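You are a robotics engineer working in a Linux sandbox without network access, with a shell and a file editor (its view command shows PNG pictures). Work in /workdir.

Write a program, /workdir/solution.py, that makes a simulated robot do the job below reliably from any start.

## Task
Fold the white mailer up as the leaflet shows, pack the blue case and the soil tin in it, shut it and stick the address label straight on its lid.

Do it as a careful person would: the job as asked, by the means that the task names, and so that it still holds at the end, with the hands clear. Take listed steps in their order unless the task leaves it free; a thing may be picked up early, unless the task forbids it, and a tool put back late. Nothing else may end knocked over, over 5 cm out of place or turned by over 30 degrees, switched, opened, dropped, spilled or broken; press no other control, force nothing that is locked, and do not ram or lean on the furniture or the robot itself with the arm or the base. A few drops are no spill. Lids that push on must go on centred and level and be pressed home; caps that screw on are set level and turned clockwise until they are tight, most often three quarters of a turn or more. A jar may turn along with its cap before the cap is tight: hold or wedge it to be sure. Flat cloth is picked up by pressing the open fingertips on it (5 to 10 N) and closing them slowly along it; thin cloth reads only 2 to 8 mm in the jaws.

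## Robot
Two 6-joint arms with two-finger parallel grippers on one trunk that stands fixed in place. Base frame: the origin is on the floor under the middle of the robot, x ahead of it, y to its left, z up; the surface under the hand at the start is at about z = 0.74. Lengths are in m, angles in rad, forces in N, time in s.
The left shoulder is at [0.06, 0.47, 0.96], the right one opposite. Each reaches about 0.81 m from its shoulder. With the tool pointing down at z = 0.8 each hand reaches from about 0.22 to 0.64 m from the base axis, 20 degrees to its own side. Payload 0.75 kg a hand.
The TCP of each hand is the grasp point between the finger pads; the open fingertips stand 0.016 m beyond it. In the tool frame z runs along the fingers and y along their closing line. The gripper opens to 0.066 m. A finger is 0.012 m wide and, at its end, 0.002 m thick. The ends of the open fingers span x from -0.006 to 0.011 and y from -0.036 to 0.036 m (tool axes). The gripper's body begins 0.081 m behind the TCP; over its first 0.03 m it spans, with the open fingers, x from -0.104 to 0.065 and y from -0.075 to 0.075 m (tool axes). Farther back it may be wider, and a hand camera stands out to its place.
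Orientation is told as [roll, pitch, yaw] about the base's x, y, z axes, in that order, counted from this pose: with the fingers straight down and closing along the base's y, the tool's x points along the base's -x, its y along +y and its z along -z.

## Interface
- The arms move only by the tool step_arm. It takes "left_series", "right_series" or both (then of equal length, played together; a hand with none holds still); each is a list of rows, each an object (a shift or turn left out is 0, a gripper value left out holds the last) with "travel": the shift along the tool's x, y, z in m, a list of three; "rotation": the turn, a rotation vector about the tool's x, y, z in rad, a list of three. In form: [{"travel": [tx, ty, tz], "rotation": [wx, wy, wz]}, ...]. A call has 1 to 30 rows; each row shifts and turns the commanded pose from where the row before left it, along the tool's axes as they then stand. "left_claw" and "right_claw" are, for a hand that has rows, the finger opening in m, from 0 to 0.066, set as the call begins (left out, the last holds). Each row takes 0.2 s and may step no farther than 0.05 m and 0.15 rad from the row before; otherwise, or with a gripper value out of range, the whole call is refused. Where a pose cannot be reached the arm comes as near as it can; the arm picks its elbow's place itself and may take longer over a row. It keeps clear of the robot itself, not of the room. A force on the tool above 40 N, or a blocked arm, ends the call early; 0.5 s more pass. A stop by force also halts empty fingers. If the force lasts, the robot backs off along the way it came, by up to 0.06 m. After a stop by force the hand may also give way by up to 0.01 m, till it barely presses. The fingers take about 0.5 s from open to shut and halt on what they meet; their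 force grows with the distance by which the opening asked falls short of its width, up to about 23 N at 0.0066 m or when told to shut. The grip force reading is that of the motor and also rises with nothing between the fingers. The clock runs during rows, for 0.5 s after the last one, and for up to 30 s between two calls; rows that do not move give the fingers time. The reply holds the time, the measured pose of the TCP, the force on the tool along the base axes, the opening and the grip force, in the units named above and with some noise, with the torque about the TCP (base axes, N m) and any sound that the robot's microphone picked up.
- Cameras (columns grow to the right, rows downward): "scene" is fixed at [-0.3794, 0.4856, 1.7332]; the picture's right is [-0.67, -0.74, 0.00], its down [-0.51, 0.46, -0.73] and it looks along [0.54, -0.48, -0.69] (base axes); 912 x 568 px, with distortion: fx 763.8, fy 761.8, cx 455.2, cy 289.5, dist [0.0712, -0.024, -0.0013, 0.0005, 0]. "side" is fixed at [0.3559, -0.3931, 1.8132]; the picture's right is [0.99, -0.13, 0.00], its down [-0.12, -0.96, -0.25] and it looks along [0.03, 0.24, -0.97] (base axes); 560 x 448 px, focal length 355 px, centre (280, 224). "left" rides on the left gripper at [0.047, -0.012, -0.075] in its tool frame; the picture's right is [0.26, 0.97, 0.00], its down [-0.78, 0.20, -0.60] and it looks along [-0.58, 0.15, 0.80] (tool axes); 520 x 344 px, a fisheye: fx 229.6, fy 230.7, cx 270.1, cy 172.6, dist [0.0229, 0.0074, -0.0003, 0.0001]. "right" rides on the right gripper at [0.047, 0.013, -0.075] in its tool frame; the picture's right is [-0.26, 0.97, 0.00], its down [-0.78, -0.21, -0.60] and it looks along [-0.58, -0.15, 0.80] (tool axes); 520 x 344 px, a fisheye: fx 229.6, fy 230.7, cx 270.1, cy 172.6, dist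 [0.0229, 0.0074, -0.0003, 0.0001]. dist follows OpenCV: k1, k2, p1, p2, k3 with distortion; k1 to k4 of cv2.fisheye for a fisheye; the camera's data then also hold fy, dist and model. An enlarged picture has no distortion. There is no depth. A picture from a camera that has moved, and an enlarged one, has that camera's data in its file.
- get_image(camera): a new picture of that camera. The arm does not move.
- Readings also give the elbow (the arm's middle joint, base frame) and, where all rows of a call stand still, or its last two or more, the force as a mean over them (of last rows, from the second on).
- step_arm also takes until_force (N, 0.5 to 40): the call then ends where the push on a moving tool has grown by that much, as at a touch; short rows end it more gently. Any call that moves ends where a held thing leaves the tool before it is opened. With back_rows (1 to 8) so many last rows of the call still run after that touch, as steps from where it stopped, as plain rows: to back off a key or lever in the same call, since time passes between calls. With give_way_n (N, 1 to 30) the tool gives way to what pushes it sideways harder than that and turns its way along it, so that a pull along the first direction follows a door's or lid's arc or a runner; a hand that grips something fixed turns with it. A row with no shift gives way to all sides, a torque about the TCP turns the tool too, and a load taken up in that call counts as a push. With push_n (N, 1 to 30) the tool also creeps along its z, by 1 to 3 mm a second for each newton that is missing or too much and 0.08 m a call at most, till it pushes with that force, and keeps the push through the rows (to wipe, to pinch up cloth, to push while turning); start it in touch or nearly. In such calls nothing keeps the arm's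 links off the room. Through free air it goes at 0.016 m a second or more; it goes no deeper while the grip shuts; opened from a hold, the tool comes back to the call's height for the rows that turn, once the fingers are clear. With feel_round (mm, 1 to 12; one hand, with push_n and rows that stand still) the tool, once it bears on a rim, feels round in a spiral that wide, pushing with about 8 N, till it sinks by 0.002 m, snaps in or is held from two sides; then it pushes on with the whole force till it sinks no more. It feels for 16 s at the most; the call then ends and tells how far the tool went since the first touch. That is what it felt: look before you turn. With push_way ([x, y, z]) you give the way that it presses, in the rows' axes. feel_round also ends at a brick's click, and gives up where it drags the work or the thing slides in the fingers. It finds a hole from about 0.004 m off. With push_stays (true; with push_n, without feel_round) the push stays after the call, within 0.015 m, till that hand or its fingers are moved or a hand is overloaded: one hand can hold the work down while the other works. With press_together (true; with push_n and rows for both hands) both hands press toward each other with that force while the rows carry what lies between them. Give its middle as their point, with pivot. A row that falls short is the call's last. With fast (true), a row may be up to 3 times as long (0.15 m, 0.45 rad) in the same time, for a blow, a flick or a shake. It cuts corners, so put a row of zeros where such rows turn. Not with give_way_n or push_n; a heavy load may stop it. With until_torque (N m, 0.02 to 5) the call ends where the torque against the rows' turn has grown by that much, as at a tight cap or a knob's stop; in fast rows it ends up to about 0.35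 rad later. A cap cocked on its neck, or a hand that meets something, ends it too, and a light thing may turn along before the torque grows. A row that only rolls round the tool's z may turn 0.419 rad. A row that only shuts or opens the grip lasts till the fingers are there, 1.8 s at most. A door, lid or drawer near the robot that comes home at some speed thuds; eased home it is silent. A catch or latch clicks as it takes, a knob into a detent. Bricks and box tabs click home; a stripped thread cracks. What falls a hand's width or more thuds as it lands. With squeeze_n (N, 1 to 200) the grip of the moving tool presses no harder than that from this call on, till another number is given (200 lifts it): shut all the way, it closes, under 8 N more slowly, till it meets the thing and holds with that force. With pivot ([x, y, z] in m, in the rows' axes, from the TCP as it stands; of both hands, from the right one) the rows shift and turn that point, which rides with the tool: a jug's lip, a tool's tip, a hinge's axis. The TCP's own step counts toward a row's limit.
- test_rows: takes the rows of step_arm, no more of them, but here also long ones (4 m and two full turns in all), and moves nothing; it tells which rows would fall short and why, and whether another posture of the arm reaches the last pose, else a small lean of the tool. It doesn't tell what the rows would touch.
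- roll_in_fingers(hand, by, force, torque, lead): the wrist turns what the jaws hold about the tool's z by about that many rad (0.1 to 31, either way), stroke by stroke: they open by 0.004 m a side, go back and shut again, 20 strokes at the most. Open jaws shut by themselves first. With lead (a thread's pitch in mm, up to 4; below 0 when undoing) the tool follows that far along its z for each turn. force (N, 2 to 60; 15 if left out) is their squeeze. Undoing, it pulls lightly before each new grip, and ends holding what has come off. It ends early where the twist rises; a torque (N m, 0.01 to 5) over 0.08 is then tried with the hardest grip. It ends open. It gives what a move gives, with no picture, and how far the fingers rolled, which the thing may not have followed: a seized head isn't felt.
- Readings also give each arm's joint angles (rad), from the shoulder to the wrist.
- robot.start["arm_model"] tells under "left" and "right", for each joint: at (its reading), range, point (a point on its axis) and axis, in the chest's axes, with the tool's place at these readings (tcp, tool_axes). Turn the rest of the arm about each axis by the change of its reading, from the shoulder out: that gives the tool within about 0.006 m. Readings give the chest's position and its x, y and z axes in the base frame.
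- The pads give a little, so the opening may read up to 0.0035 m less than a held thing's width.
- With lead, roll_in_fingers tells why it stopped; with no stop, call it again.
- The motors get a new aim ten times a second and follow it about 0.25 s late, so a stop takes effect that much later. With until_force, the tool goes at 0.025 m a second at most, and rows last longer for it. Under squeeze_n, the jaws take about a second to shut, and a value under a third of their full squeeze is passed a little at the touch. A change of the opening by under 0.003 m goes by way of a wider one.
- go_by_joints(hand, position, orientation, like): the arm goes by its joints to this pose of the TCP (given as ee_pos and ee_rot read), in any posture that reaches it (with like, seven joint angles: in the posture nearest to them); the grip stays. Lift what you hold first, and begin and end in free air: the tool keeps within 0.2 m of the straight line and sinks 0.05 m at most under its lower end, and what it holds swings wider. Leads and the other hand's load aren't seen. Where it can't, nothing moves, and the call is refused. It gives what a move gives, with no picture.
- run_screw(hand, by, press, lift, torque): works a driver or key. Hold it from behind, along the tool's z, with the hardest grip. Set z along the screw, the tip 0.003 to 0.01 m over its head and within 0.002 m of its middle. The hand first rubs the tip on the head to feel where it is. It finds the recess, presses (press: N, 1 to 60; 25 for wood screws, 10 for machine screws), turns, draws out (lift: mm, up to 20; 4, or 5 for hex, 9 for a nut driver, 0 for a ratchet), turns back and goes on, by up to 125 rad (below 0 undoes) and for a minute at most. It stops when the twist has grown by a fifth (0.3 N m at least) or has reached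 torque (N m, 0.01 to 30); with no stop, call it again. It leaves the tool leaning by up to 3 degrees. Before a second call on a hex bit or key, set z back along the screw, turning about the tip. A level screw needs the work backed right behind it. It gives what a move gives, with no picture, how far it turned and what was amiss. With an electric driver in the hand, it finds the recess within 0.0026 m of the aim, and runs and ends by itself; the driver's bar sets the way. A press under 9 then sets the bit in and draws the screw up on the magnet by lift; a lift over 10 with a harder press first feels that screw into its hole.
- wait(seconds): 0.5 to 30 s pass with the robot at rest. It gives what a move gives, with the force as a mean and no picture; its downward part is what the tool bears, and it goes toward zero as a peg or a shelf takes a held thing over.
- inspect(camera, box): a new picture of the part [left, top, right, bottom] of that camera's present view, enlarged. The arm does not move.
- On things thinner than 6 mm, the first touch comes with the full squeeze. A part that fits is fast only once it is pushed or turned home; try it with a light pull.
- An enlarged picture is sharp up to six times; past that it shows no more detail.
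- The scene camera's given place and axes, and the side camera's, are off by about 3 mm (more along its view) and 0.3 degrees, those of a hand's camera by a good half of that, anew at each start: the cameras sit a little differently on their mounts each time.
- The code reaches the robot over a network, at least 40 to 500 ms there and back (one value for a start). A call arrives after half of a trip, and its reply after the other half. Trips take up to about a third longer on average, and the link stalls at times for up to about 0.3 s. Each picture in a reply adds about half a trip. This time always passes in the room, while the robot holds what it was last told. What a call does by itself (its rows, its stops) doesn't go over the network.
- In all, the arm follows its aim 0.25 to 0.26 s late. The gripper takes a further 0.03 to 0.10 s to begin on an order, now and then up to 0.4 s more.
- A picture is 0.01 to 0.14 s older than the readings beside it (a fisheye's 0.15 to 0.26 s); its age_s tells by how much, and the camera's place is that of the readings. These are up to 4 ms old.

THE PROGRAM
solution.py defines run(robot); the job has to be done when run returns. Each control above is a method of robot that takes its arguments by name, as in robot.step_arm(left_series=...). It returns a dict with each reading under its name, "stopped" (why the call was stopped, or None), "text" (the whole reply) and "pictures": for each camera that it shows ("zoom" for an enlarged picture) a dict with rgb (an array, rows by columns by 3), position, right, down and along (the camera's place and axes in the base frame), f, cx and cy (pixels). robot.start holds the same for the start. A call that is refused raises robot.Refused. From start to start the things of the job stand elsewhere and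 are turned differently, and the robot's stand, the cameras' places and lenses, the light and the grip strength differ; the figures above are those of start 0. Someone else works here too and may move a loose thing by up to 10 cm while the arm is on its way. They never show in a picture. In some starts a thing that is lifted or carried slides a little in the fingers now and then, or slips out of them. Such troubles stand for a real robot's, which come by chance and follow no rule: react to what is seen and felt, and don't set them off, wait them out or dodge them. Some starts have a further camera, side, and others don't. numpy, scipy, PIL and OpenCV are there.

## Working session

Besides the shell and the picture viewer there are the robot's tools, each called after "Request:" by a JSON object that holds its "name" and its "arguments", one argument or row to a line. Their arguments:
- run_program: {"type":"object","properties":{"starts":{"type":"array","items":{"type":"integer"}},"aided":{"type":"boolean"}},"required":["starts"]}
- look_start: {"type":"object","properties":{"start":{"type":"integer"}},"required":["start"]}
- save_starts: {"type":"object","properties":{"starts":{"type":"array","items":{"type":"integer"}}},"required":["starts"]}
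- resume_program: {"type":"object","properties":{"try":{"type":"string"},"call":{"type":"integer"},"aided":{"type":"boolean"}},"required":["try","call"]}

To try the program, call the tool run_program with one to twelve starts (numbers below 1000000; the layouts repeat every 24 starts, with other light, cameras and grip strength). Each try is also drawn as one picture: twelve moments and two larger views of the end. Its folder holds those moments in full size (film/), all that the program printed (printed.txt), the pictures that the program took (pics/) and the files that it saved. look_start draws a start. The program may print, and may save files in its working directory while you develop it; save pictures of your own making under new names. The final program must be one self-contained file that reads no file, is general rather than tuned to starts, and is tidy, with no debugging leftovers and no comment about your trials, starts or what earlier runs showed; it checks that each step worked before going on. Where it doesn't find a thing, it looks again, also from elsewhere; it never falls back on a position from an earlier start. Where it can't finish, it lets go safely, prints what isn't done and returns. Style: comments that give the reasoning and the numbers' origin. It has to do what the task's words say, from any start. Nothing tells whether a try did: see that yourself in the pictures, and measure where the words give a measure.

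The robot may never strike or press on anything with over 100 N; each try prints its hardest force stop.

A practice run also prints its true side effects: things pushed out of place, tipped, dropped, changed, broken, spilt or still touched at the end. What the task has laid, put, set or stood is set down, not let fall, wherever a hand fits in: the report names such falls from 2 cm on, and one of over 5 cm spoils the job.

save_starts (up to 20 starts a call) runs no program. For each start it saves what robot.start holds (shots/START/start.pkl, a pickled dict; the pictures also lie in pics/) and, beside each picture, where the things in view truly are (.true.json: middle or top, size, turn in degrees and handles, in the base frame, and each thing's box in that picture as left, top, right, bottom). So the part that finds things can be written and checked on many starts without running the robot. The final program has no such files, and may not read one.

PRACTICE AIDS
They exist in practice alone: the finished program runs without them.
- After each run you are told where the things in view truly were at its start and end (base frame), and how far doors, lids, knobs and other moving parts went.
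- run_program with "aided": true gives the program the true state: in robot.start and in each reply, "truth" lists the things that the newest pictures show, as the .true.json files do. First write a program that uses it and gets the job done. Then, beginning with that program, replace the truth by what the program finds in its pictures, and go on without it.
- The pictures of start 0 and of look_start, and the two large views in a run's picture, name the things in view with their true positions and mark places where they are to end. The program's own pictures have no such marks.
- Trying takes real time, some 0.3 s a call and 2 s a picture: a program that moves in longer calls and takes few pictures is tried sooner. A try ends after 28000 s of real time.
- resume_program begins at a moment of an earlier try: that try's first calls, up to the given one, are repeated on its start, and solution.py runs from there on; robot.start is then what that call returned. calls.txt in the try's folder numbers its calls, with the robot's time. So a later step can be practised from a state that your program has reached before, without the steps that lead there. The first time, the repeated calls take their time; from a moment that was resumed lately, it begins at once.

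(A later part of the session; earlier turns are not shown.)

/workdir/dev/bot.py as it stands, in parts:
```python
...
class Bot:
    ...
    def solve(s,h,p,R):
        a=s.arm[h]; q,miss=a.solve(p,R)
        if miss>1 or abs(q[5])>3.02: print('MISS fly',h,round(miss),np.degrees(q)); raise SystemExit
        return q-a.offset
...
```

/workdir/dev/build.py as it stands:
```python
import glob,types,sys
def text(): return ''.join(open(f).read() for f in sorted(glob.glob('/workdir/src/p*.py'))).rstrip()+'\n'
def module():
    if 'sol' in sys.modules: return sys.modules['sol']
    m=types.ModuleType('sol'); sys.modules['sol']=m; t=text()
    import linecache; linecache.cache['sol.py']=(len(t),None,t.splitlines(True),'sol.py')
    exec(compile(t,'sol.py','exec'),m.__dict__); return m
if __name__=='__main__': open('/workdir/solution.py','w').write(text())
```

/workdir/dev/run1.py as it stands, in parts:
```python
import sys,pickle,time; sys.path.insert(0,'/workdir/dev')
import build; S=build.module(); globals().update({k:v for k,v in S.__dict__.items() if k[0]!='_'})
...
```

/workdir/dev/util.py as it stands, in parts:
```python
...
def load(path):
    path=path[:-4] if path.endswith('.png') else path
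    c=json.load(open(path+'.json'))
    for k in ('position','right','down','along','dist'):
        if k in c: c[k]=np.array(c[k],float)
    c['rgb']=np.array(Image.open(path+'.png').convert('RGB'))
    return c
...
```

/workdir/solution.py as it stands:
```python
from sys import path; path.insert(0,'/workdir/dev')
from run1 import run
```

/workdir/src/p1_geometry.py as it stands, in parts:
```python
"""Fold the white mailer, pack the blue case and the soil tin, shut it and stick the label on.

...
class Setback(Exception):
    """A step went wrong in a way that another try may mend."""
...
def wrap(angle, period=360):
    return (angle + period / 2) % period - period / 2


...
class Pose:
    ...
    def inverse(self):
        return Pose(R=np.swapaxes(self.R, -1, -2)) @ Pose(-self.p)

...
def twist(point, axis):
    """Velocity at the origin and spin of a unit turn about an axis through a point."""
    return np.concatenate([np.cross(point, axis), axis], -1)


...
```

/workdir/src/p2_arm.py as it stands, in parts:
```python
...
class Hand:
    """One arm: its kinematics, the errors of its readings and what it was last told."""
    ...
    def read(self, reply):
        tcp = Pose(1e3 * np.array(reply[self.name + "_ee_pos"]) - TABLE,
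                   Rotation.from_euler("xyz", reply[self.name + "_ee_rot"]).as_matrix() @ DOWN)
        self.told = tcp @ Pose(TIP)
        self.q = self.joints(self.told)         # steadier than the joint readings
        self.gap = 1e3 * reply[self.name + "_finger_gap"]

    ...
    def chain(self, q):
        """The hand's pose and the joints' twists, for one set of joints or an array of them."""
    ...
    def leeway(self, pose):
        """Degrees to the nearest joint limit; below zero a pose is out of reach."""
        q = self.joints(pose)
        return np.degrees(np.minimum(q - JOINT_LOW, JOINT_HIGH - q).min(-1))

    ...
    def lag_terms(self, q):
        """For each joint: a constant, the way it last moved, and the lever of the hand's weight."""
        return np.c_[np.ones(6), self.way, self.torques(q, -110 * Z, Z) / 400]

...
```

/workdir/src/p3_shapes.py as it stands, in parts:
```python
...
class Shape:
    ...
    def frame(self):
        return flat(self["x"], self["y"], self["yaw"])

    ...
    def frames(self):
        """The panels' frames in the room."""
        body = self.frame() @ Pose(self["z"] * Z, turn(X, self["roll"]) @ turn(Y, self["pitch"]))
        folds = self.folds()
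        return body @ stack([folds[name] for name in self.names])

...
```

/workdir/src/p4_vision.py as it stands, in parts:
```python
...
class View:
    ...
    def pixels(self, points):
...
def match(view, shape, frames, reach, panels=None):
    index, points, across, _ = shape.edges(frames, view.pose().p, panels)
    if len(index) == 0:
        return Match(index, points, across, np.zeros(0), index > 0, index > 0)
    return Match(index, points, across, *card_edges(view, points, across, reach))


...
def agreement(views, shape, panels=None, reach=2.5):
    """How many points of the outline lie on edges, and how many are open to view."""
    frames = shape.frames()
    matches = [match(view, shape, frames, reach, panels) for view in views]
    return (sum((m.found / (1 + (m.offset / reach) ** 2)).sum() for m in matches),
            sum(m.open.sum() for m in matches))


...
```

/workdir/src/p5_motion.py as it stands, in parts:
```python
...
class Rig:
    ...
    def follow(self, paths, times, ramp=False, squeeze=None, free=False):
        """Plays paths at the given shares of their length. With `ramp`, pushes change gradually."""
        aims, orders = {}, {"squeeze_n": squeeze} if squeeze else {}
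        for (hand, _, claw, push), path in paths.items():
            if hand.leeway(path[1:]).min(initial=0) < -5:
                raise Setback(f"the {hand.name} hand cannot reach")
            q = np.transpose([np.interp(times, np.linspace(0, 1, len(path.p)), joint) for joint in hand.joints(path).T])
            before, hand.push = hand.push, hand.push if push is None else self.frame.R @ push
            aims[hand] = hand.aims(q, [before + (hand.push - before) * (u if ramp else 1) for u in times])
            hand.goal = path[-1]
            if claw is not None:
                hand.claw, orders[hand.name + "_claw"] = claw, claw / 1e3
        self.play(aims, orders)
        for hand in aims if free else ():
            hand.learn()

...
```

```bash
cd /workdir; python - <<'E'
t=open('src/p5_motion.py').read()
t=t.replace('''            if hand.leeway(path[1:]).min(initial=0) < -5:
                raise Setback(f"the {hand.name} hand cannot reach")
''','''            if hand.leeway(path).min() < min(-5, hand.leeway(path[0]) - 1):
                raise Setback(f"the {hand.name} hand cannot reach")
''')
open('src/p5_motion.py','w').write(t)
E
cat > dev/env.py <<'E'
import sys,pickle,json,time,glob,os; sys.path.insert(0,'/workdir/dev')
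import build; S=build.module(); globals().update({k:v for k,v in S.__dict__.items() if k[0]!='_'})
np.set_printoptions(suppress=True,precision=1,linewidth=200)
def overlay(view,shape,reach=3,size=None):
    im=view.rgb[...,::-1].copy(); m=match(view,shape,shape.frames(),reach)
    if len(m.points):
        for u,f,o in zip(view.pixels(m.points),m.found,m.open):
            if abs(u).max()<3000: cv2.circle(im,tuple(np.rint(u*4).astype(int).tolist()),6,(0,0,255) if f else (0,255,255) if o else (255,128,0),-1,shift=2)
    return im
def sheet(ims,path='/tmp/a.png',cols=3,size=(520,344)):
    ims=[cv2.resize(i,size,interpolation=cv2.INTER_AREA) for i in ims]; ims+=[np.zeros_like(ims[0])]*(-len(ims)%cols)
    cv2.imwrite(path,np.vstack([np.hstack(ims[i:i+cols]) for i in range(0,len(ims),cols)]))
E
cat > /tmp/t2.py <<'E'
import sys; sys.path.insert(0,'/workdir/dev')
from env import *
for k in (3,15,13):
    r,V,log,T=pickle.load(open(f'runs/077_start{k}/data.pkl','rb'))
    for s in SIDES:
        h=r.hands[s]; L=[l for l in log if l[0]==s]; o=f'{k} {s} '
        for j in range(6):
            A=[];y=[]
            for _,q,way,run,lag,e in L:
                if run[j]>5e-3: h.way=way; g=h.lag_terms(q)[j]; A.append([*g,g[1]*g[2]]); y.append(lag[j]*1e3)
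            A=np.array(A);y=np.array(y); rs=[]
            for n in (2,3,4):
                w=np.linalg.solve(A[:,:n].T@A[:,:n]+.01*np.eye(n),A[:,:n].T@y); rs.append(np.std(y-A[:,:n]@w))
                if n==3: w3=w
            o+=f'{w3}{np.array(rs)} '
        print(o.replace('  ',' ').replace('[ ','['))
    t=time.time(); U=[v for n,v in V if n in('blank','park','look')]; m=r.mailer
    fit([v for v in U if not v.camera.hand],m,dict(x=30,y=30,yaw=10))
    sp=fit(U,m,dict(x=10,y=10,yaw=2),(40,30,20,12,8,5,3,3,2),calibrate=True); w=T['white mailer']
    print(' pose err',np.array([m['x']-1e3*w['centre'][0],m['y']-1e3*w['centre'][1],wrap(m['yaw']-w['yaw'])]),np.array(list(sp.values())),round(time.time()-t,1))
    for n,c in r.cameras.items(): print('  ',n,c.error[:3],np.degrees(c.error[3:]).round(2).tolist(),np.degrees(c.hand.offset) if c.hand else '')
    print('  ',[tuple(int(a) for a in agreement([v],m)) for v in U]); print('   shake',np.abs([np.r_[v.shake[:3],np.degrees(v.shake[3:])*10] for v in U]).max(0))
    if k==3: sheet([overlay(v,m) for v in U[:12]])
E
python /tmp/t2.py
```

```text
3 1 [-3.  4.1 0. ][2.8 2.8 2.8] [24.9 11.7 40.6][6.8 4.2 4. ] [-2.7 9.1 12.2][4.3 4.2 4. ] [27.  3.1 -38.7][5.6 4.9 4.8] [5.4 1.6 65.3][6.2 3.3 3.3] [-9.8 3.3 -3.3][7.6 7.6 7.6] 
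3 -1 [-2.5 3.  0. ][3. 3. 3.] [20.8 12.8 21.6][6.2 4.1 3.1] [-0.3 7.2 0.2][5.6 5.6 5.1] [3.6  5.8 -25.2][6.6 6.5 6.4] [-0.1 3.6 5.5][6.8 6.8 6.7] [-6.2 4. -3.2][5.9 5.9 5.9] 
 pose err [-2.4  2.8 -0. ] [0.9 0.7 0.1] 1.4
   right [1.3 0.4 1.5] [0.1, 0.12, 0.06] [ 1.8 -0.2  0.4 -3.3 -1.1 -1.7]
   left [0.4 0.8 1. ] [-0.0, 0.12, 0.09] [ 0.   0.3 -0.4  2.1  2.3  1.5]
   scene [-0.2  1.  -2.6] [-0.11, -0.3, 0.01] 
   side [-0.3  0.4 -5.8] [-0.22, -0.16, -0.25] 
   [(134, 143), (186, 194), (59, 63), (149, 154), (100, 105), (156, 164), (135, 140), (115, 119), (113, 116), (60, 61), (188, 197), (133, 144), (132, 139), (136, 147), (97, 99), (123, 126)]
   shake [0.2 0.1 0.3 0.7 1.2 1.2]
15 1 [0.6 4.1 0. ][1.5 1.5 1.5] [16. 12.7 20.4][4.7 3. 2.9] [-18.3  8.9 -24.3][4.2 3.8 3.7] [-9.3  3.6 -37.6][6. 5.4 5.3] [-1.4  5.2 -24.7][5.6 5.2 5.2] [9. 4.1 1.1][5. 5. 5.] 
15 -1 [0.2 3. 0. ][2.2 2.2 2.2] [20.1 11.4 23.5][6.3 2.5 2.2] [12.2 9. 16.2][5.1 5. 5. ] [-6.4  4.3 -26.2][7.9 7.7 7.7] [-1.9 3.4 2.6][5.5 5.5 5.3] [1.9 4.8 1. ][5.1 5.1 5.1] 
 pose err [-1.6 -2.3 -0.5] [0.9 0.8 0.1] 1.3
   right [ 2.  -0.1 -1. ] [-0.02, -0.1, -0.11] [ 0.4  0.1 -0.  -1.8  1.8 -1.1]
   left [ 2.8  0.4 -0.9] [-0.05, -0.03, -0.07] [-0.6  0.1 -0.1  0.8 -0.1 -1.1]
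   scene [-0.8  2.3 -4.5] [-0.05, 0.34, 0.13] 
   side [ 0.3 -0.  -5.2] [-0.08, -0.1, 0.28] 
   [(180, 193), (227, 238), (28, 60), (170, 179), (160, 168), (81, 85), (116, 124), (14, 16), (143, 159), (128, 135), (113, 123), (119, 124), (183, 194), (172, 177), (191, 199), (112, 116)]
   shake [0.3 0.3 0.3 1.1 1.7 1. ]
13 1 [0.7 3.5 0. ][2.5 2.5 2.5] [13.2 10.9 11.6][3.4 2.9 2.8] [-7.5 7.6 -4.3][4.1 4.1 3.9] [-2.  3.2 -51.5][6.3 5.1 5. ] [-1.3  2. -21.2][5. 4.7 4.4] [4.  6.4 -0.1][6.8 6.8 6.8] 
13 -1 [-1.7 4.3 0. ][6.2 6.2 6.2] [22.4 12. 26.8][7.2 2.5 2.3] [41.4 7. 55. ][6.6 5.2 4.7] [-2.5 3.8 -4.5][9.2 9.2 9.2] [-3.1  2.3 -10.3][6.1 6. 5.7] [-2.2 8.7 -2.4][9.7 9.7 9.7] 
 pose err [-0.1 -0.8 -0.3] [0.9 0.7 0.1] 1.3
   right [ 0.9 -0.6  0.2] [-0.1, -0.01, -0.02] [ 0.9 -0.3  0.2 -2.1 -0.5 -0. ]
   left [ 0.8  0.6 -1.4] [0.14, 0.14, 0.12] [-0.4 -0.4  0.5  0.7 -0.8  5.2]
   scene [-0.7  1.  -3.6] [0.26, 0.03, 0.34] 
   side [ 0.2 -1.5 -5.7] [0.19, -0.05, 0.19] 
   [(165, 171), (219, 230), (46, 47), (180, 187), (198, 207), (117, 123), (142, 153), (40, 42), (113, 117), (50, 53), (150, 154), (132, 143), (154, 159), (191, 195), (120, 123), (86, 87)]
   shake [0.2 0.2 0.2 0.8 1.3 0.7]
```

View /tmp/a.png

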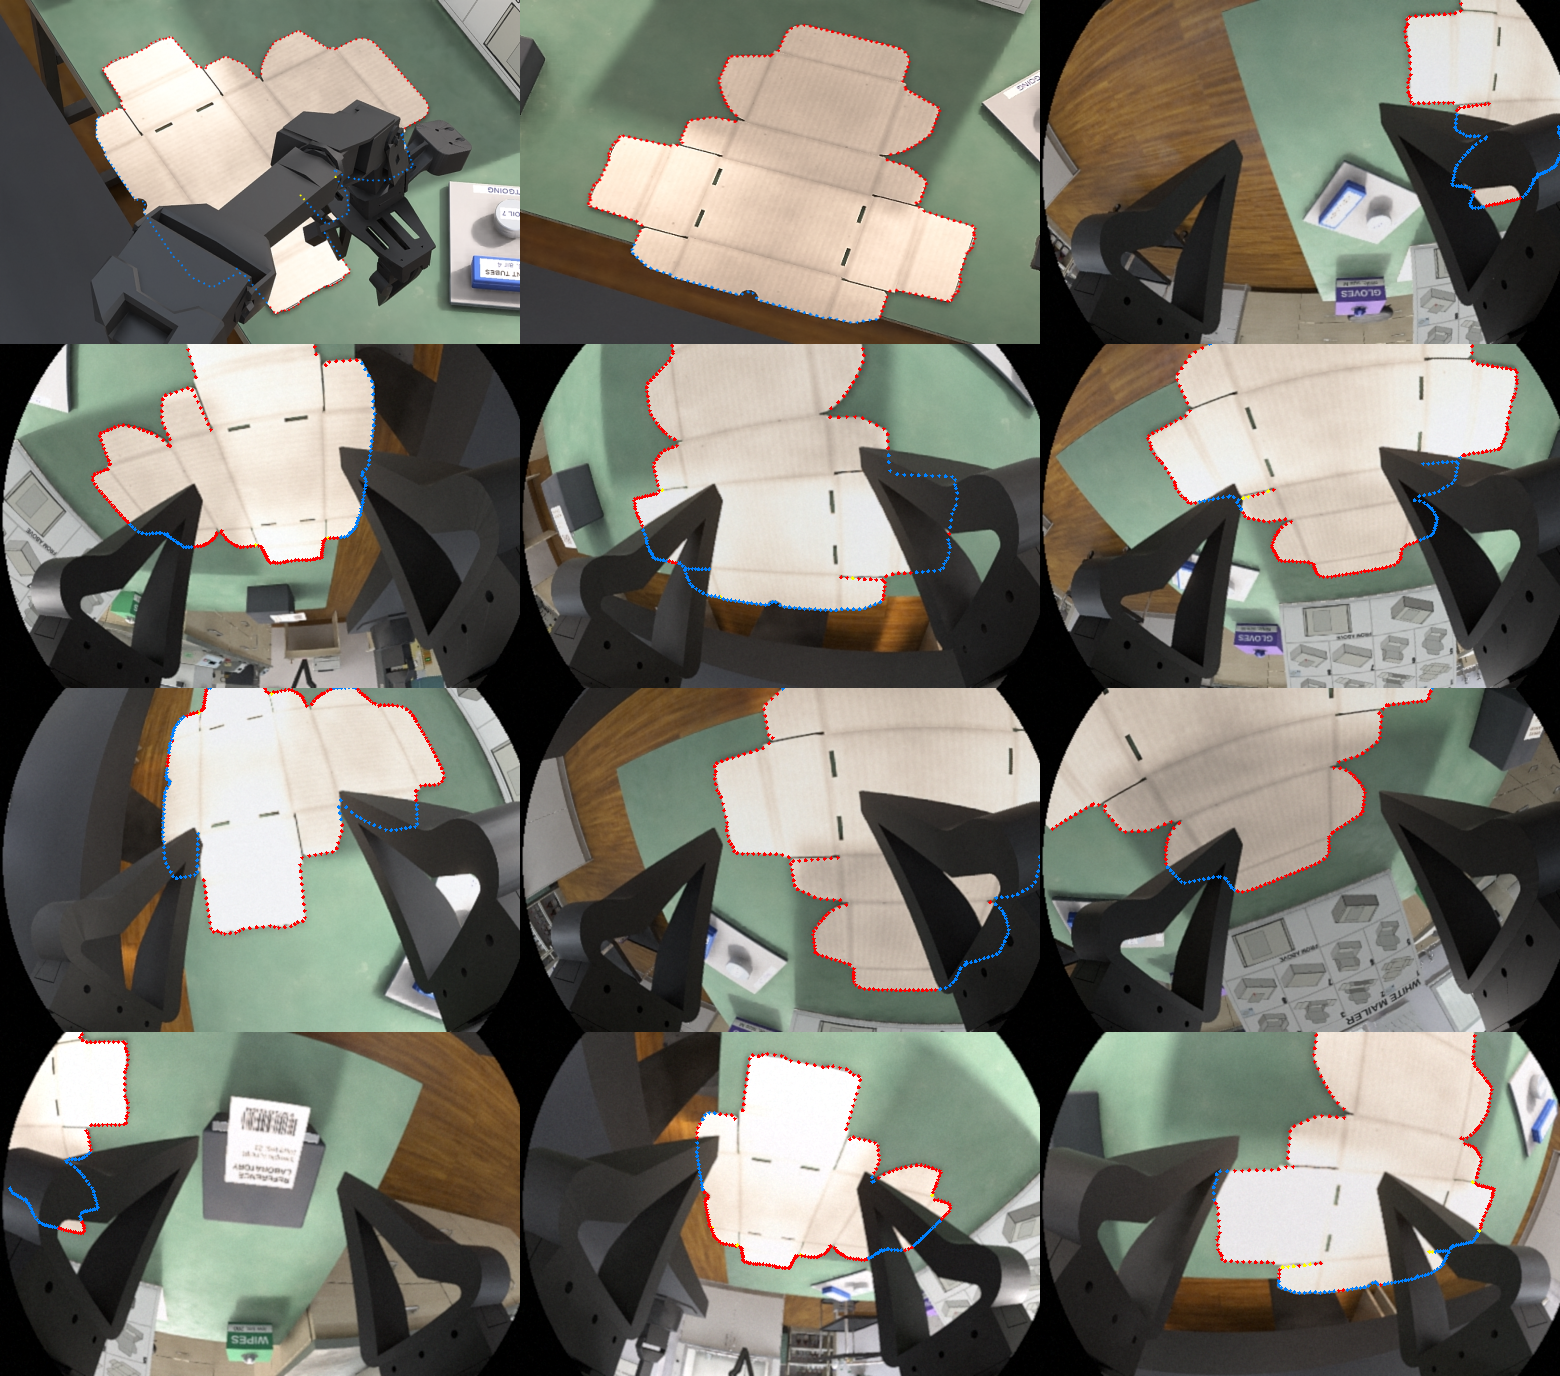

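```bash
cd /workdir; cat > /tmp/t3.py <<'E'
import sys; sys.path.insert(0,'/workdir/dev')
from env import *
for k in (3,15,13):
    r,V,log,T=pickle.load(open(f'runs/077_start{k}/data.pkl','rb')); st=pickle.load(open(f'shots/{k}/start.pkl','rb'))
    for s in SIDES:
        h=r.hands[s]; L=[l for l in log if l[0]==s]; A=[];y=[];J=[]; p0=Hand(st,s).told.p
        for _,q,way,run,lag,e in L:
            h.way=way; G=h.lag_terms(q); tw=h.chain(q)[1]; Ji=np.linalg.inv(tw.T)@np.r_[np.c_[np.eye(3),np.zeros((3,3))],twist(np.tile(p0,(3,1)),np.eye(3))*1e-3].T
            for j in range(6):
                if run[j]>5e-3: a=np.zeros((6,4)); a[j]=[*G[j],G[j][1]*abs(G[j][2])*(j in(1,2))]; A.append(np.r_[a.ravel(),-Ji[j]*1e3]); y.append(lag[j]*1e3); J.append(j)
        A=np.array(A);y=np.array(y);J=np.array(J)
        w=np.linalg.solve(A.T@A+np.diag([.3,.01,.03,.1]*6+[.01]*6),A.T@y); res=y-A@w
        print(k,s,'res',np.array([res[J==j].std() for j in range(6)]),'E',w[24:],'rot0',-1e3*np.array(st[h.name+'_ee_rot'])); print('   ',*w[:24].reshape(6,4))
E
python /tmp/t3.py
```

```text
3 1 res [1.6 2.5 3.4 3.4 3.6 3. ] E [  0.4  -1.7   5.2 -16.8 -10.3   0.3] rot0 [-21. -17.   2.]
    [-0.   4.2  0.   0. ] [ 2.6  0.9 17.7  9.1] [-1.   9.7  6.2 -2.1] [ 3.4  2.3 13.5  0. ] [-3.7  2.3 32.5  0. ] [-0.2  3.4 -0.4  0. ]
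3 -1 res [1.6 3.2 3.1 2.7 4.9 2.1] E [  1.6  -1.1  11.7 -23.2 -13.7   2.8] rot0 [-18. -14.   3.]
    [-0.1  3.8  0.   0. ] [-2.3 -6.5 14.9 16.9] [-3.8  0.6 10.  10.5] [-3.5  3.2 33.3  0. ] [ 1.3  2.6 23.6  0. ] [-1.7  3.8 -0.7  0. ]
15 1 res [0.9 1.9 2.7 3.3 3.2 2.7] E [  0.9   0.9   8.3  19.5 -14.1  -0.1] rot0 [ 18. -11.  -5.]
    [0.  4.4 0.  0. ] [ 2.4  5.2 16.9  6.4] [-8.3  5.9  2.1  4.7] [-3.3  2.2 26.3  0. ] [-2.4  4.1 11.5  0. ] [ 3.4  4.8 -0.   0. ]
15 -1 res [2.  1.8 2.5 3.6 2.9 4.1] E [  2.2  -1.1   5.   -5.4 -17.6   0.6] rot0 [-12. -19.   3.]
    [-0.   2.2  0.   0. ] [ 3.3 -1.2 12.3 11.2] [-5.   9.4  5.8 -0.2] [ 2.6  2.2 27.   0. ] [-3.5  2.9 11.2  0. ] [-1.8  5.2  0.7  0. ]
13 1 res [2.1 2.9 3.5 3.9 3.7 5.5] E [  0.1   1.   11.2  20.1 -13.   -1.3] rot0 [ 17. -12.  -7.]
    [0.  4.4 0.  0. ] [-1.9  8.4 15.6  2.2] [ -0.6  15.3   7.5 -10.4] [ 3.4  3.  10.7  0. ] [-0.1  0.9 14.1  0. ] [ 0.9  6.9 -0.4  0. ]
13 -1 res [3.  2.3 3.9 3.4 3.5 5.2] E [  1.7  -1.4  10.4 -17.9 -21.8  -1.7] rot0 [-12. -17.   3.]
    [0.1 4.3 0.  0. ] [ 2.1  0.6 24.9 10. ] [ 4.9 -0.9 19.4 11.7] [-2.1 -0.1 33.5  0. ] [-1.1  0.7  8.2  0. ] [0.7 7.9 0.2 0. ]
```

```bash
cd /workdir; cat > /tmp/t4.py <<'E'
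import sys; sys.path.insert(0,'/workdir/dev')
from env import *
ims=[]; acc={}
for k in (3,15,13):
  for inset in (0,.4,.8):
    r,V,log,T=pickle.load(open(f'runs/077_start{k}/data.pkl','rb'))
    U=[v for n,v in V if n in('blank','park','look')]; m=r.mailer; m.rim[:,2:5]-=inset*m.rim[:,5:]
    fit([v for v in U if not v.camera.hand],m,dict(x=30,y=30,yaw=10))
    sp=fit(U,m,dict(x=10,y=10,yaw=2),(40,30,20,12,8,5,3,3,2),calibrate=True); w=T['white mailer']
    print(k,inset,'pose err',np.array([m['x']-1e3*w['centre'][0],m['y']-1e3*w['centre'][1],10*wrap(m['yaw']-w['yaw'])]),[(n,c.error[:3]) for n,c in r.cameras.items()],int(agreement(U,m,reach=1.5)[0]))
    if inset==0:
        for v in U:
            M=match(v,m,m.frames(),3); P=m.frame().inverse()(M.points); N=M.across@m.frame().R
            for p,n,o,f,i in zip(P,N,M.offset,M.found,M.panel):
                nm=m.names[i]; nm=nm if isinstance(nm,str) else nm[0]
                if f: acc.setdefault((nm,round(np.degrees(np.arctan2(n[1],n[0]*np.sign(p[0])))/45)*45),[]).append(o)
  ims+=[v.rgb[...,::-1] for n,v in V if n in('blue case','address label')]
print({k:round(float(np.mean(v)),1) for k,v in sorted(acc.items()) if len(v)>40})
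sheet(ims,cols=6,size=(330,230))
E
python /tmp/t4.py
```

```text
3 0 pose err [-2.4  2.8 -0.1] [('right', array([1.3, 0.4, 1.5])), ('left', array([0.4, 0.8, 1. ])), ('scene', array([-0.2,  1. , -2.6])), ('side', array([-0.3,  0.4, -5.8]))] 2020
3 0.4 pose err [-2.8  2.7 -0.2] [('right', array([1.1, 0.5, 1.6])), ('left', array([0.4, 0.8, 1.2])), ('scene', array([-0.5,  0.7,  0.3])), ('side', array([-0.3,  0.5, -3.4]))] 2038
3 0.8 pose err [-3.   2.7 -0.3] [('right', array([1.1, 0.2, 1.9])), ('left', array([0.5, 0.6, 1.6])), ('scene', array([-0.5,  0.4,  3.3])), ('side', array([-0.3,  0.5, -0.6]))] 2059
15 0 pose err [-1.6 -2.3 -5.3] [('right', array([ 2. , -0.1, -1. ])), ('left', array([ 2.8,  0.4, -0.9])), ('scene', array([-0.8,  2.3, -4.5])), ('side', array([ 0.3, -0. , -5.2]))] 2147
15 0.4 pose err [-2.1 -2.5 -5.4] [('right', array([ 2. ,  0. , -0.8])), ('left', array([ 2.9,  0.3, -0.5])), ('scene', array([-0.4,  2.1, -2.2])), ('side', array([ 0.1,  0.1, -2.8]))] 2173
15 0.8 pose err [-2.4 -2.6 -5.4] [('right', array([ 2. ,  0. , -0.4])), ('left', array([ 3. ,  0.4, -0.1])), ('scene', array([-0.1,  1.8,  0.1])), ('side', array([-0. ,  0.1, -0.3]))] 2190
13 0 pose err [-0.1 -0.8 -3.1] [('right', array([ 0.9, -0.6,  0.2])), ('left', array([ 0.8,  0.6, -1.4])), ('scene', array([-0.7,  1. , -3.6])), ('side', array([ 0.2, -1.5, -5.7]))] 2104
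13 0.4 pose err [-0.1 -0.8 -3.1] [('right', array([ 0.8, -0.8,  0.4])), ('left', array([ 0.9,  0.6, -1.2])), ('scene', array([-0.3,  0.8, -0.7])), ('side', array([ 0.1, -1.4, -3.5]))] 2124
13 0.8 pose err [ 0.1 -0.6 -3.2] [('right', array([ 0.7, -0.8,  0.6])), ('left', array([ 1.1,  0.4, -0.8])), ('scene', array([0. , 0.7, 2.2])), ('side', array([ 0.1, -1.3, -1. ]))] 2141
{('back ear', -90): 0.3, ('back ear', 0): -0.1, ('back ear', 45): -0.0, ('back ear', 90): 0.1, ('front', -135): -1.5, ('front', -90): 0.2, ('front ear', -90): 0.2, ('front ear', -45): 0.1, ('front ear', 0): -0.1, ('front ear', 90): 0.3, ('inner', -90): -0.1, ('inner', -45): -0.2, ('inner', 0): -0.4, ('inner', 45): -0.2, ('inner', 90): -0.1, ('lid', 0): 0.2, ('outer', -90): -0.2, ('outer', 90): -0.1, ('rim', -90): -0.1, ('rim', 90): -0.2, ('tuck', 0): -0.1, ('tuck', 45): -0.0, ('tuck', 90): 0.1, ('wing', -45): -0.0, ('wing', 0): -0.2, ('wing', 90): 0.2}
```

View /tmp/a.png

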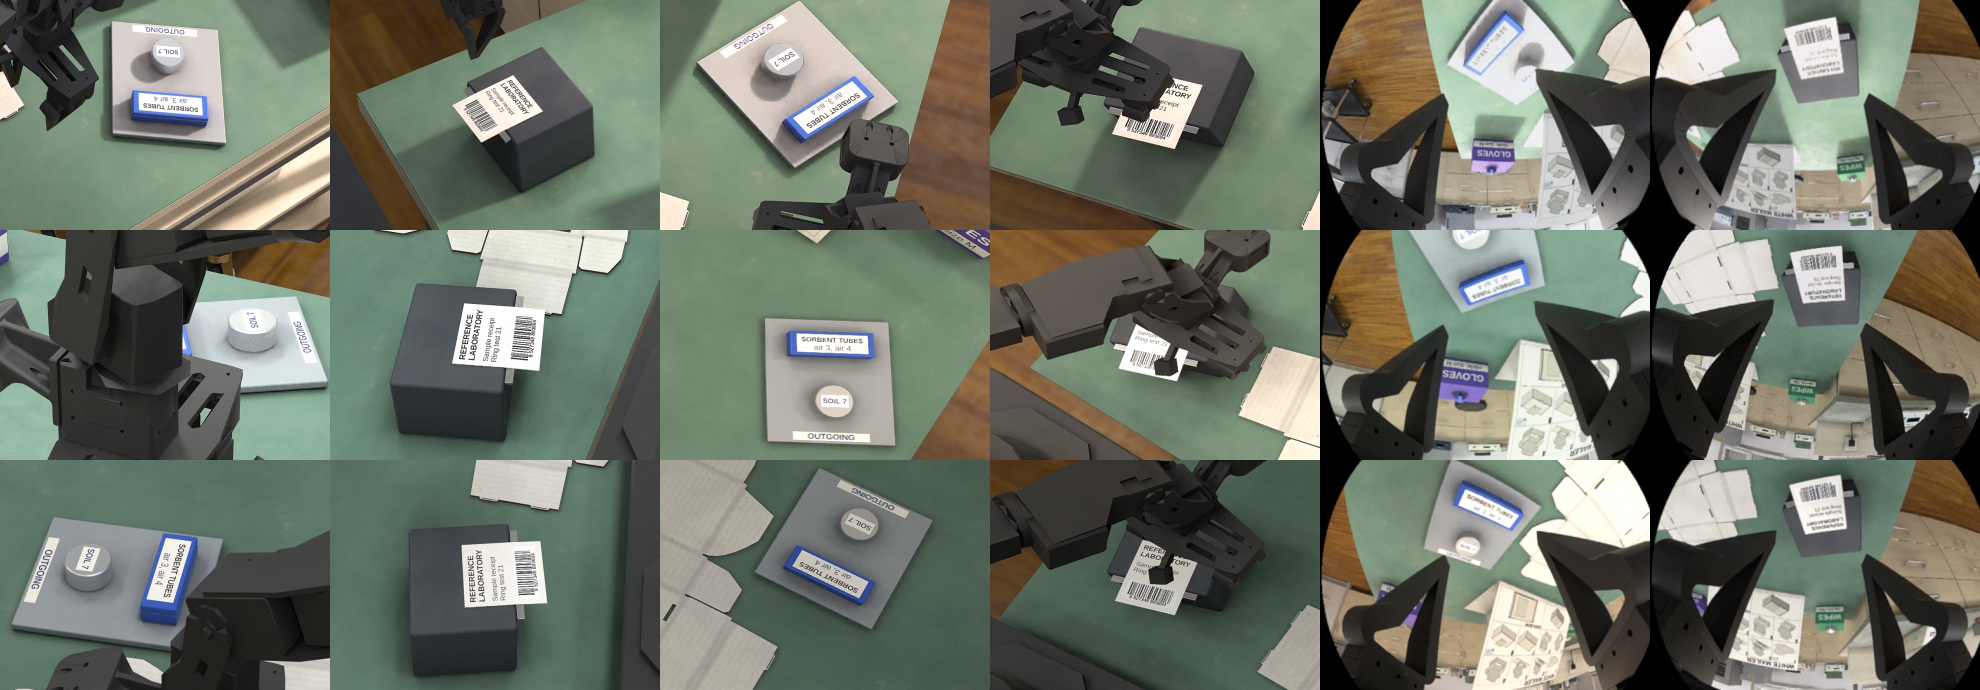

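```bash
cd /workdir/runs; for r in 057 058 059 060 063 065 066; do echo "== $r"; tail -n +3 ${r}_*/solution.py; done; echo; tail -n 32 059_*/printed.txt | cut -c1-210; cat 066_*/printed.txt | cut -c1-200
```

```text
== 057
def run(robot):
    b=resume(robot,'056',157); h='right'; s=1; out=X; y=-18; H=[h]; P=lambda *a:[P3(b,h,s*x,y,z) for x,z in a]
    b.reframe()
    b.go(right=P((89.5,72)),step=20)
    b.go(right=P((88,70)),claw={h:3},hold=2); b.show('over',H)
    for F in (5,10,16):
        b.go(right=P((88,61)),step=3,push={h:(0,0,-F)},hold=2); b.show('press',H)
    b.go(right=P((88,75)),push={h:(0,0,0)}); b.show('up',H)
    b.go(right=(170,-20,120))
    letgo(b,'left'); b.show('free'); b.go(left=(-170,-20,130)); b.show('free'); b.snap(size=200)
== 058
def run(robot):
    b=resume(robot,'057',167); b.reframe(); b.skip=()
    holdside(b,'right'); pass1(b,'left'); pass2(b,'left'); b.go(left=(-170,-20,130)); unside(b,'right'); b.show('done'); b.snap(size=200); b.snap('side',size=200)
== 059
def run(robot):
    b=resume(robot,'058',185); b.reframe(); b.skip=(); h='left'; H=[h]
    p=stay(b,h)
    b.go(left=p,claw={h:0},kw={'squeeze_n':9},hold=1); b.show('soft',H)
    for F in (6,12,18):
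        b.go(left=p-Z*F/3,push={h:(0,0,-F)},step=2,hold=1); b.show('wipe',H)
    p=stay(b,h)
    b.go(left=p+2*Z,push={h:(0,0,0)},claw={h:14},hold=2,kw={'squeeze_n':200}); b.show('open',H)
    b.go(left=p+2*Z,claw={h:22},hold=2); b.show('open',H)
== 060
def run(robot):
    b=resume(robot,'059',191); state(b); b.skip=()
    seat(b,'left'); state(b); holdside(b,'left',fwd=15); unside(b,'right'); state(b)
    tuck(b); state(b); b.snap(at=(0,30,100),size=220); wing(b,'right'); b.snap(at=(0,30,100),size=220); unside(b,'left'); state(b); wing(b,'left'); unwing(b); b.snap(at=(0,30,100),size=220)
== 063
def run(robot):
    b=resume(robot,'062',234); b.go(right=stay(b,'right')+[45,10,20],left=stay(b,'left')-4*Z); state(b); b.skip=(); b.show('s')
    wv1(b,'right'); state(b); unwing(b); b.snap(at=(0,30,100),size=220)
== 065
def run(robot):
    b=resume(robot,'063',243); state(b); b.skip=()
    unwing(b); state(b); shut(b); b.snap(at=(0,0,50),size=180); b.snap('side',at=(0,0,50),size=180)
== 066
def run(robot):
    b=resume(robot,'065',250); b.skip=(); p=stay(b,'right')
    b.go(right=[p+[0,25,45],p+[40,0,80]],push={'right':(0,0,0)},step=15); state(b); b.show('rest')
    shut(b); b.snap(at=(0,0,50),size=180); b.snap('side',at=(0,0,50),size=180)

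186 t381.0 soft | l [-91 -19 11] e[-2 2 -1] F[3 3 0] g8.6 || box[-1 -1 2]-92 LFE=90 LOW=90 LIW=111 RWT=80 RIW=100 ROW=90 LWT=69 LBE=90 RBE=90 FW=84
187 t382.0 wipe | l [-91 -19 10] e[-2 2 1] F[0 1 10] g8.8 || box[-1 -1 2]-92 LFE=90 LOW=90 LIW=110 RWT=80 RIW=100 ROW=90 LWT=70 LBE=90 RBE=90 FW=84
188 t383.3 wipe | l [-91 -21  3] e[-2 0 -5] F[1 3 12] g8.8 || box[-1 -1 1]-92 LFE=90 RWT=80 LOW=90 LIW=104 RIW=100 ROW=90 LWT=77 LBE=90 RBE=90 FW=84
189 t384.5 wipe | l [-91 -21  3] e[-2 0 -3] F[1 2 20] g8.8 || box[-1 -1 2]-92 LFE=90 RWT=80 LOW=90 LIW=103 RIW=100 ROW=90 LWT=77 LBE=90 RBE=90 FW=84
190 t385.7 open | l [-93 -23  4] e[-3 -3 -4] F[0 0 -2] g13.8 || box[-1 -1 2]-92 LFE=90 RWT=80 LOW=90 LIW=102 RIW=100 ROW=90 LWT=77 LBE=90 RBE=90 FW=84
191 t386.9 open | l [-92 -23  4] e[-3 -2 -4] F[0 0 -1] g21.8 || box[-1 -1 2]-92 LFE=90 RWT=80 LOW=90 LIW=102 RIW=100 ROW=90 LWT=77 LBE=90 RBE=90 FW=84
251 t499.4 rest | l [-149  55 153] e[2 2 3] F[-1 2 -1] g0.0 | r [46 24 217] e[1 1 -6] F[-5 1 0] g0.0 || box[0 0 1]-108 TF=54 LLW=103 RLW=97 L=22
253 t505.7 at | l [-30 68 87] e[2 0 1] F[0 0 1] g0.0 | r [-14  2 192] e[1 5 -1] F[0 0 1] g0.0 || box[0 0 1]-108 TF=54 L=22 LLW=103 BW=84 RLW=97
254 t508.6 (36.5, 75) [0. 2. -3.] | l [-34 58 80] e[-2 -1 -4] F[1 7 -1] g0.0 | r [-13 -24 148] e[2 8 -3] F[0 -2 4] g0.0 || box[0 -1 1]-107 TF=80 L=38 LLW=103 BW=84 RLW=97
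255 t511.1 (54, 97) [0. 5. -3.] | l [-35 54 81] e[-3 2 0] F[0 9 3] g0.0 | r [-13 -33 102] e[2 12 -4] F[-1 -4 3] g0.0 || box[0 0 1]-108 TF=116 L=47 LLW=103 BW=84 RLW=97
256 t512.3 (62, 101) [0. 6. -3.] | l [-36 51 80] e[-4 2 1] F[1 10 4] g0.0 | r [-14 -38 87] e[1 10 -2] F[5 -6 2] g0.0 || box[0 0 1]-108 TF=116 L=54 LLW=103 BW=84 RLW=97
257 t513.5 (70, 101) [0. 7. -2.] | l [-37 49 76] e[-5 3 0] F[0 6 6] g0.0 | r [-13 -38 68] e[2 12 -4] F[1 -6 2] g0.0 || box[3 5 1]-104 TF=116 L=66 LLW=103 BW=84 RLW=97
258 t514.8 (76, 100) [0. 7. -1.] | l [-37 46 73] e[-5 2 -1] F[3 8 5] g0.0 | r [-11 -39 55] e[4 14 -6] F[2 -5 0] g0.0 || box[3 6 1]-103 TF=116 L=76 LLW=103 BW=84 RLW=97
259 t516.6 let go | l [-33 34 62] e[-1 -8 -5] F[0 2 20] g0.0 | r [-13 -84 77] e[2 4 -8] F[0 0 -2] g0.0 || box[2 6 1]-103 L=99 LLW=103 BW=84 TF=85 RLW=97
261 t521.1 home | l [-33 34 62] e[-1 -8 -5] F[0 2 21] g0.0 | r [20 -29 58] e[5 3 -7] F[4 -1 12] g0.0 || box[2 6 1]-103 TF=85 L=99 LLW=103 BW=84
263 t526.4 free | l [-95 39 144] e[-3 -3 -4] F[0 3 -1] g0.0 | r [15 -30 121] e[0 2 -4] F[-1 0 -2] g0.0 || box[2 6 1]-103 L=98 TF=80 LLW=103 RLW=97
```

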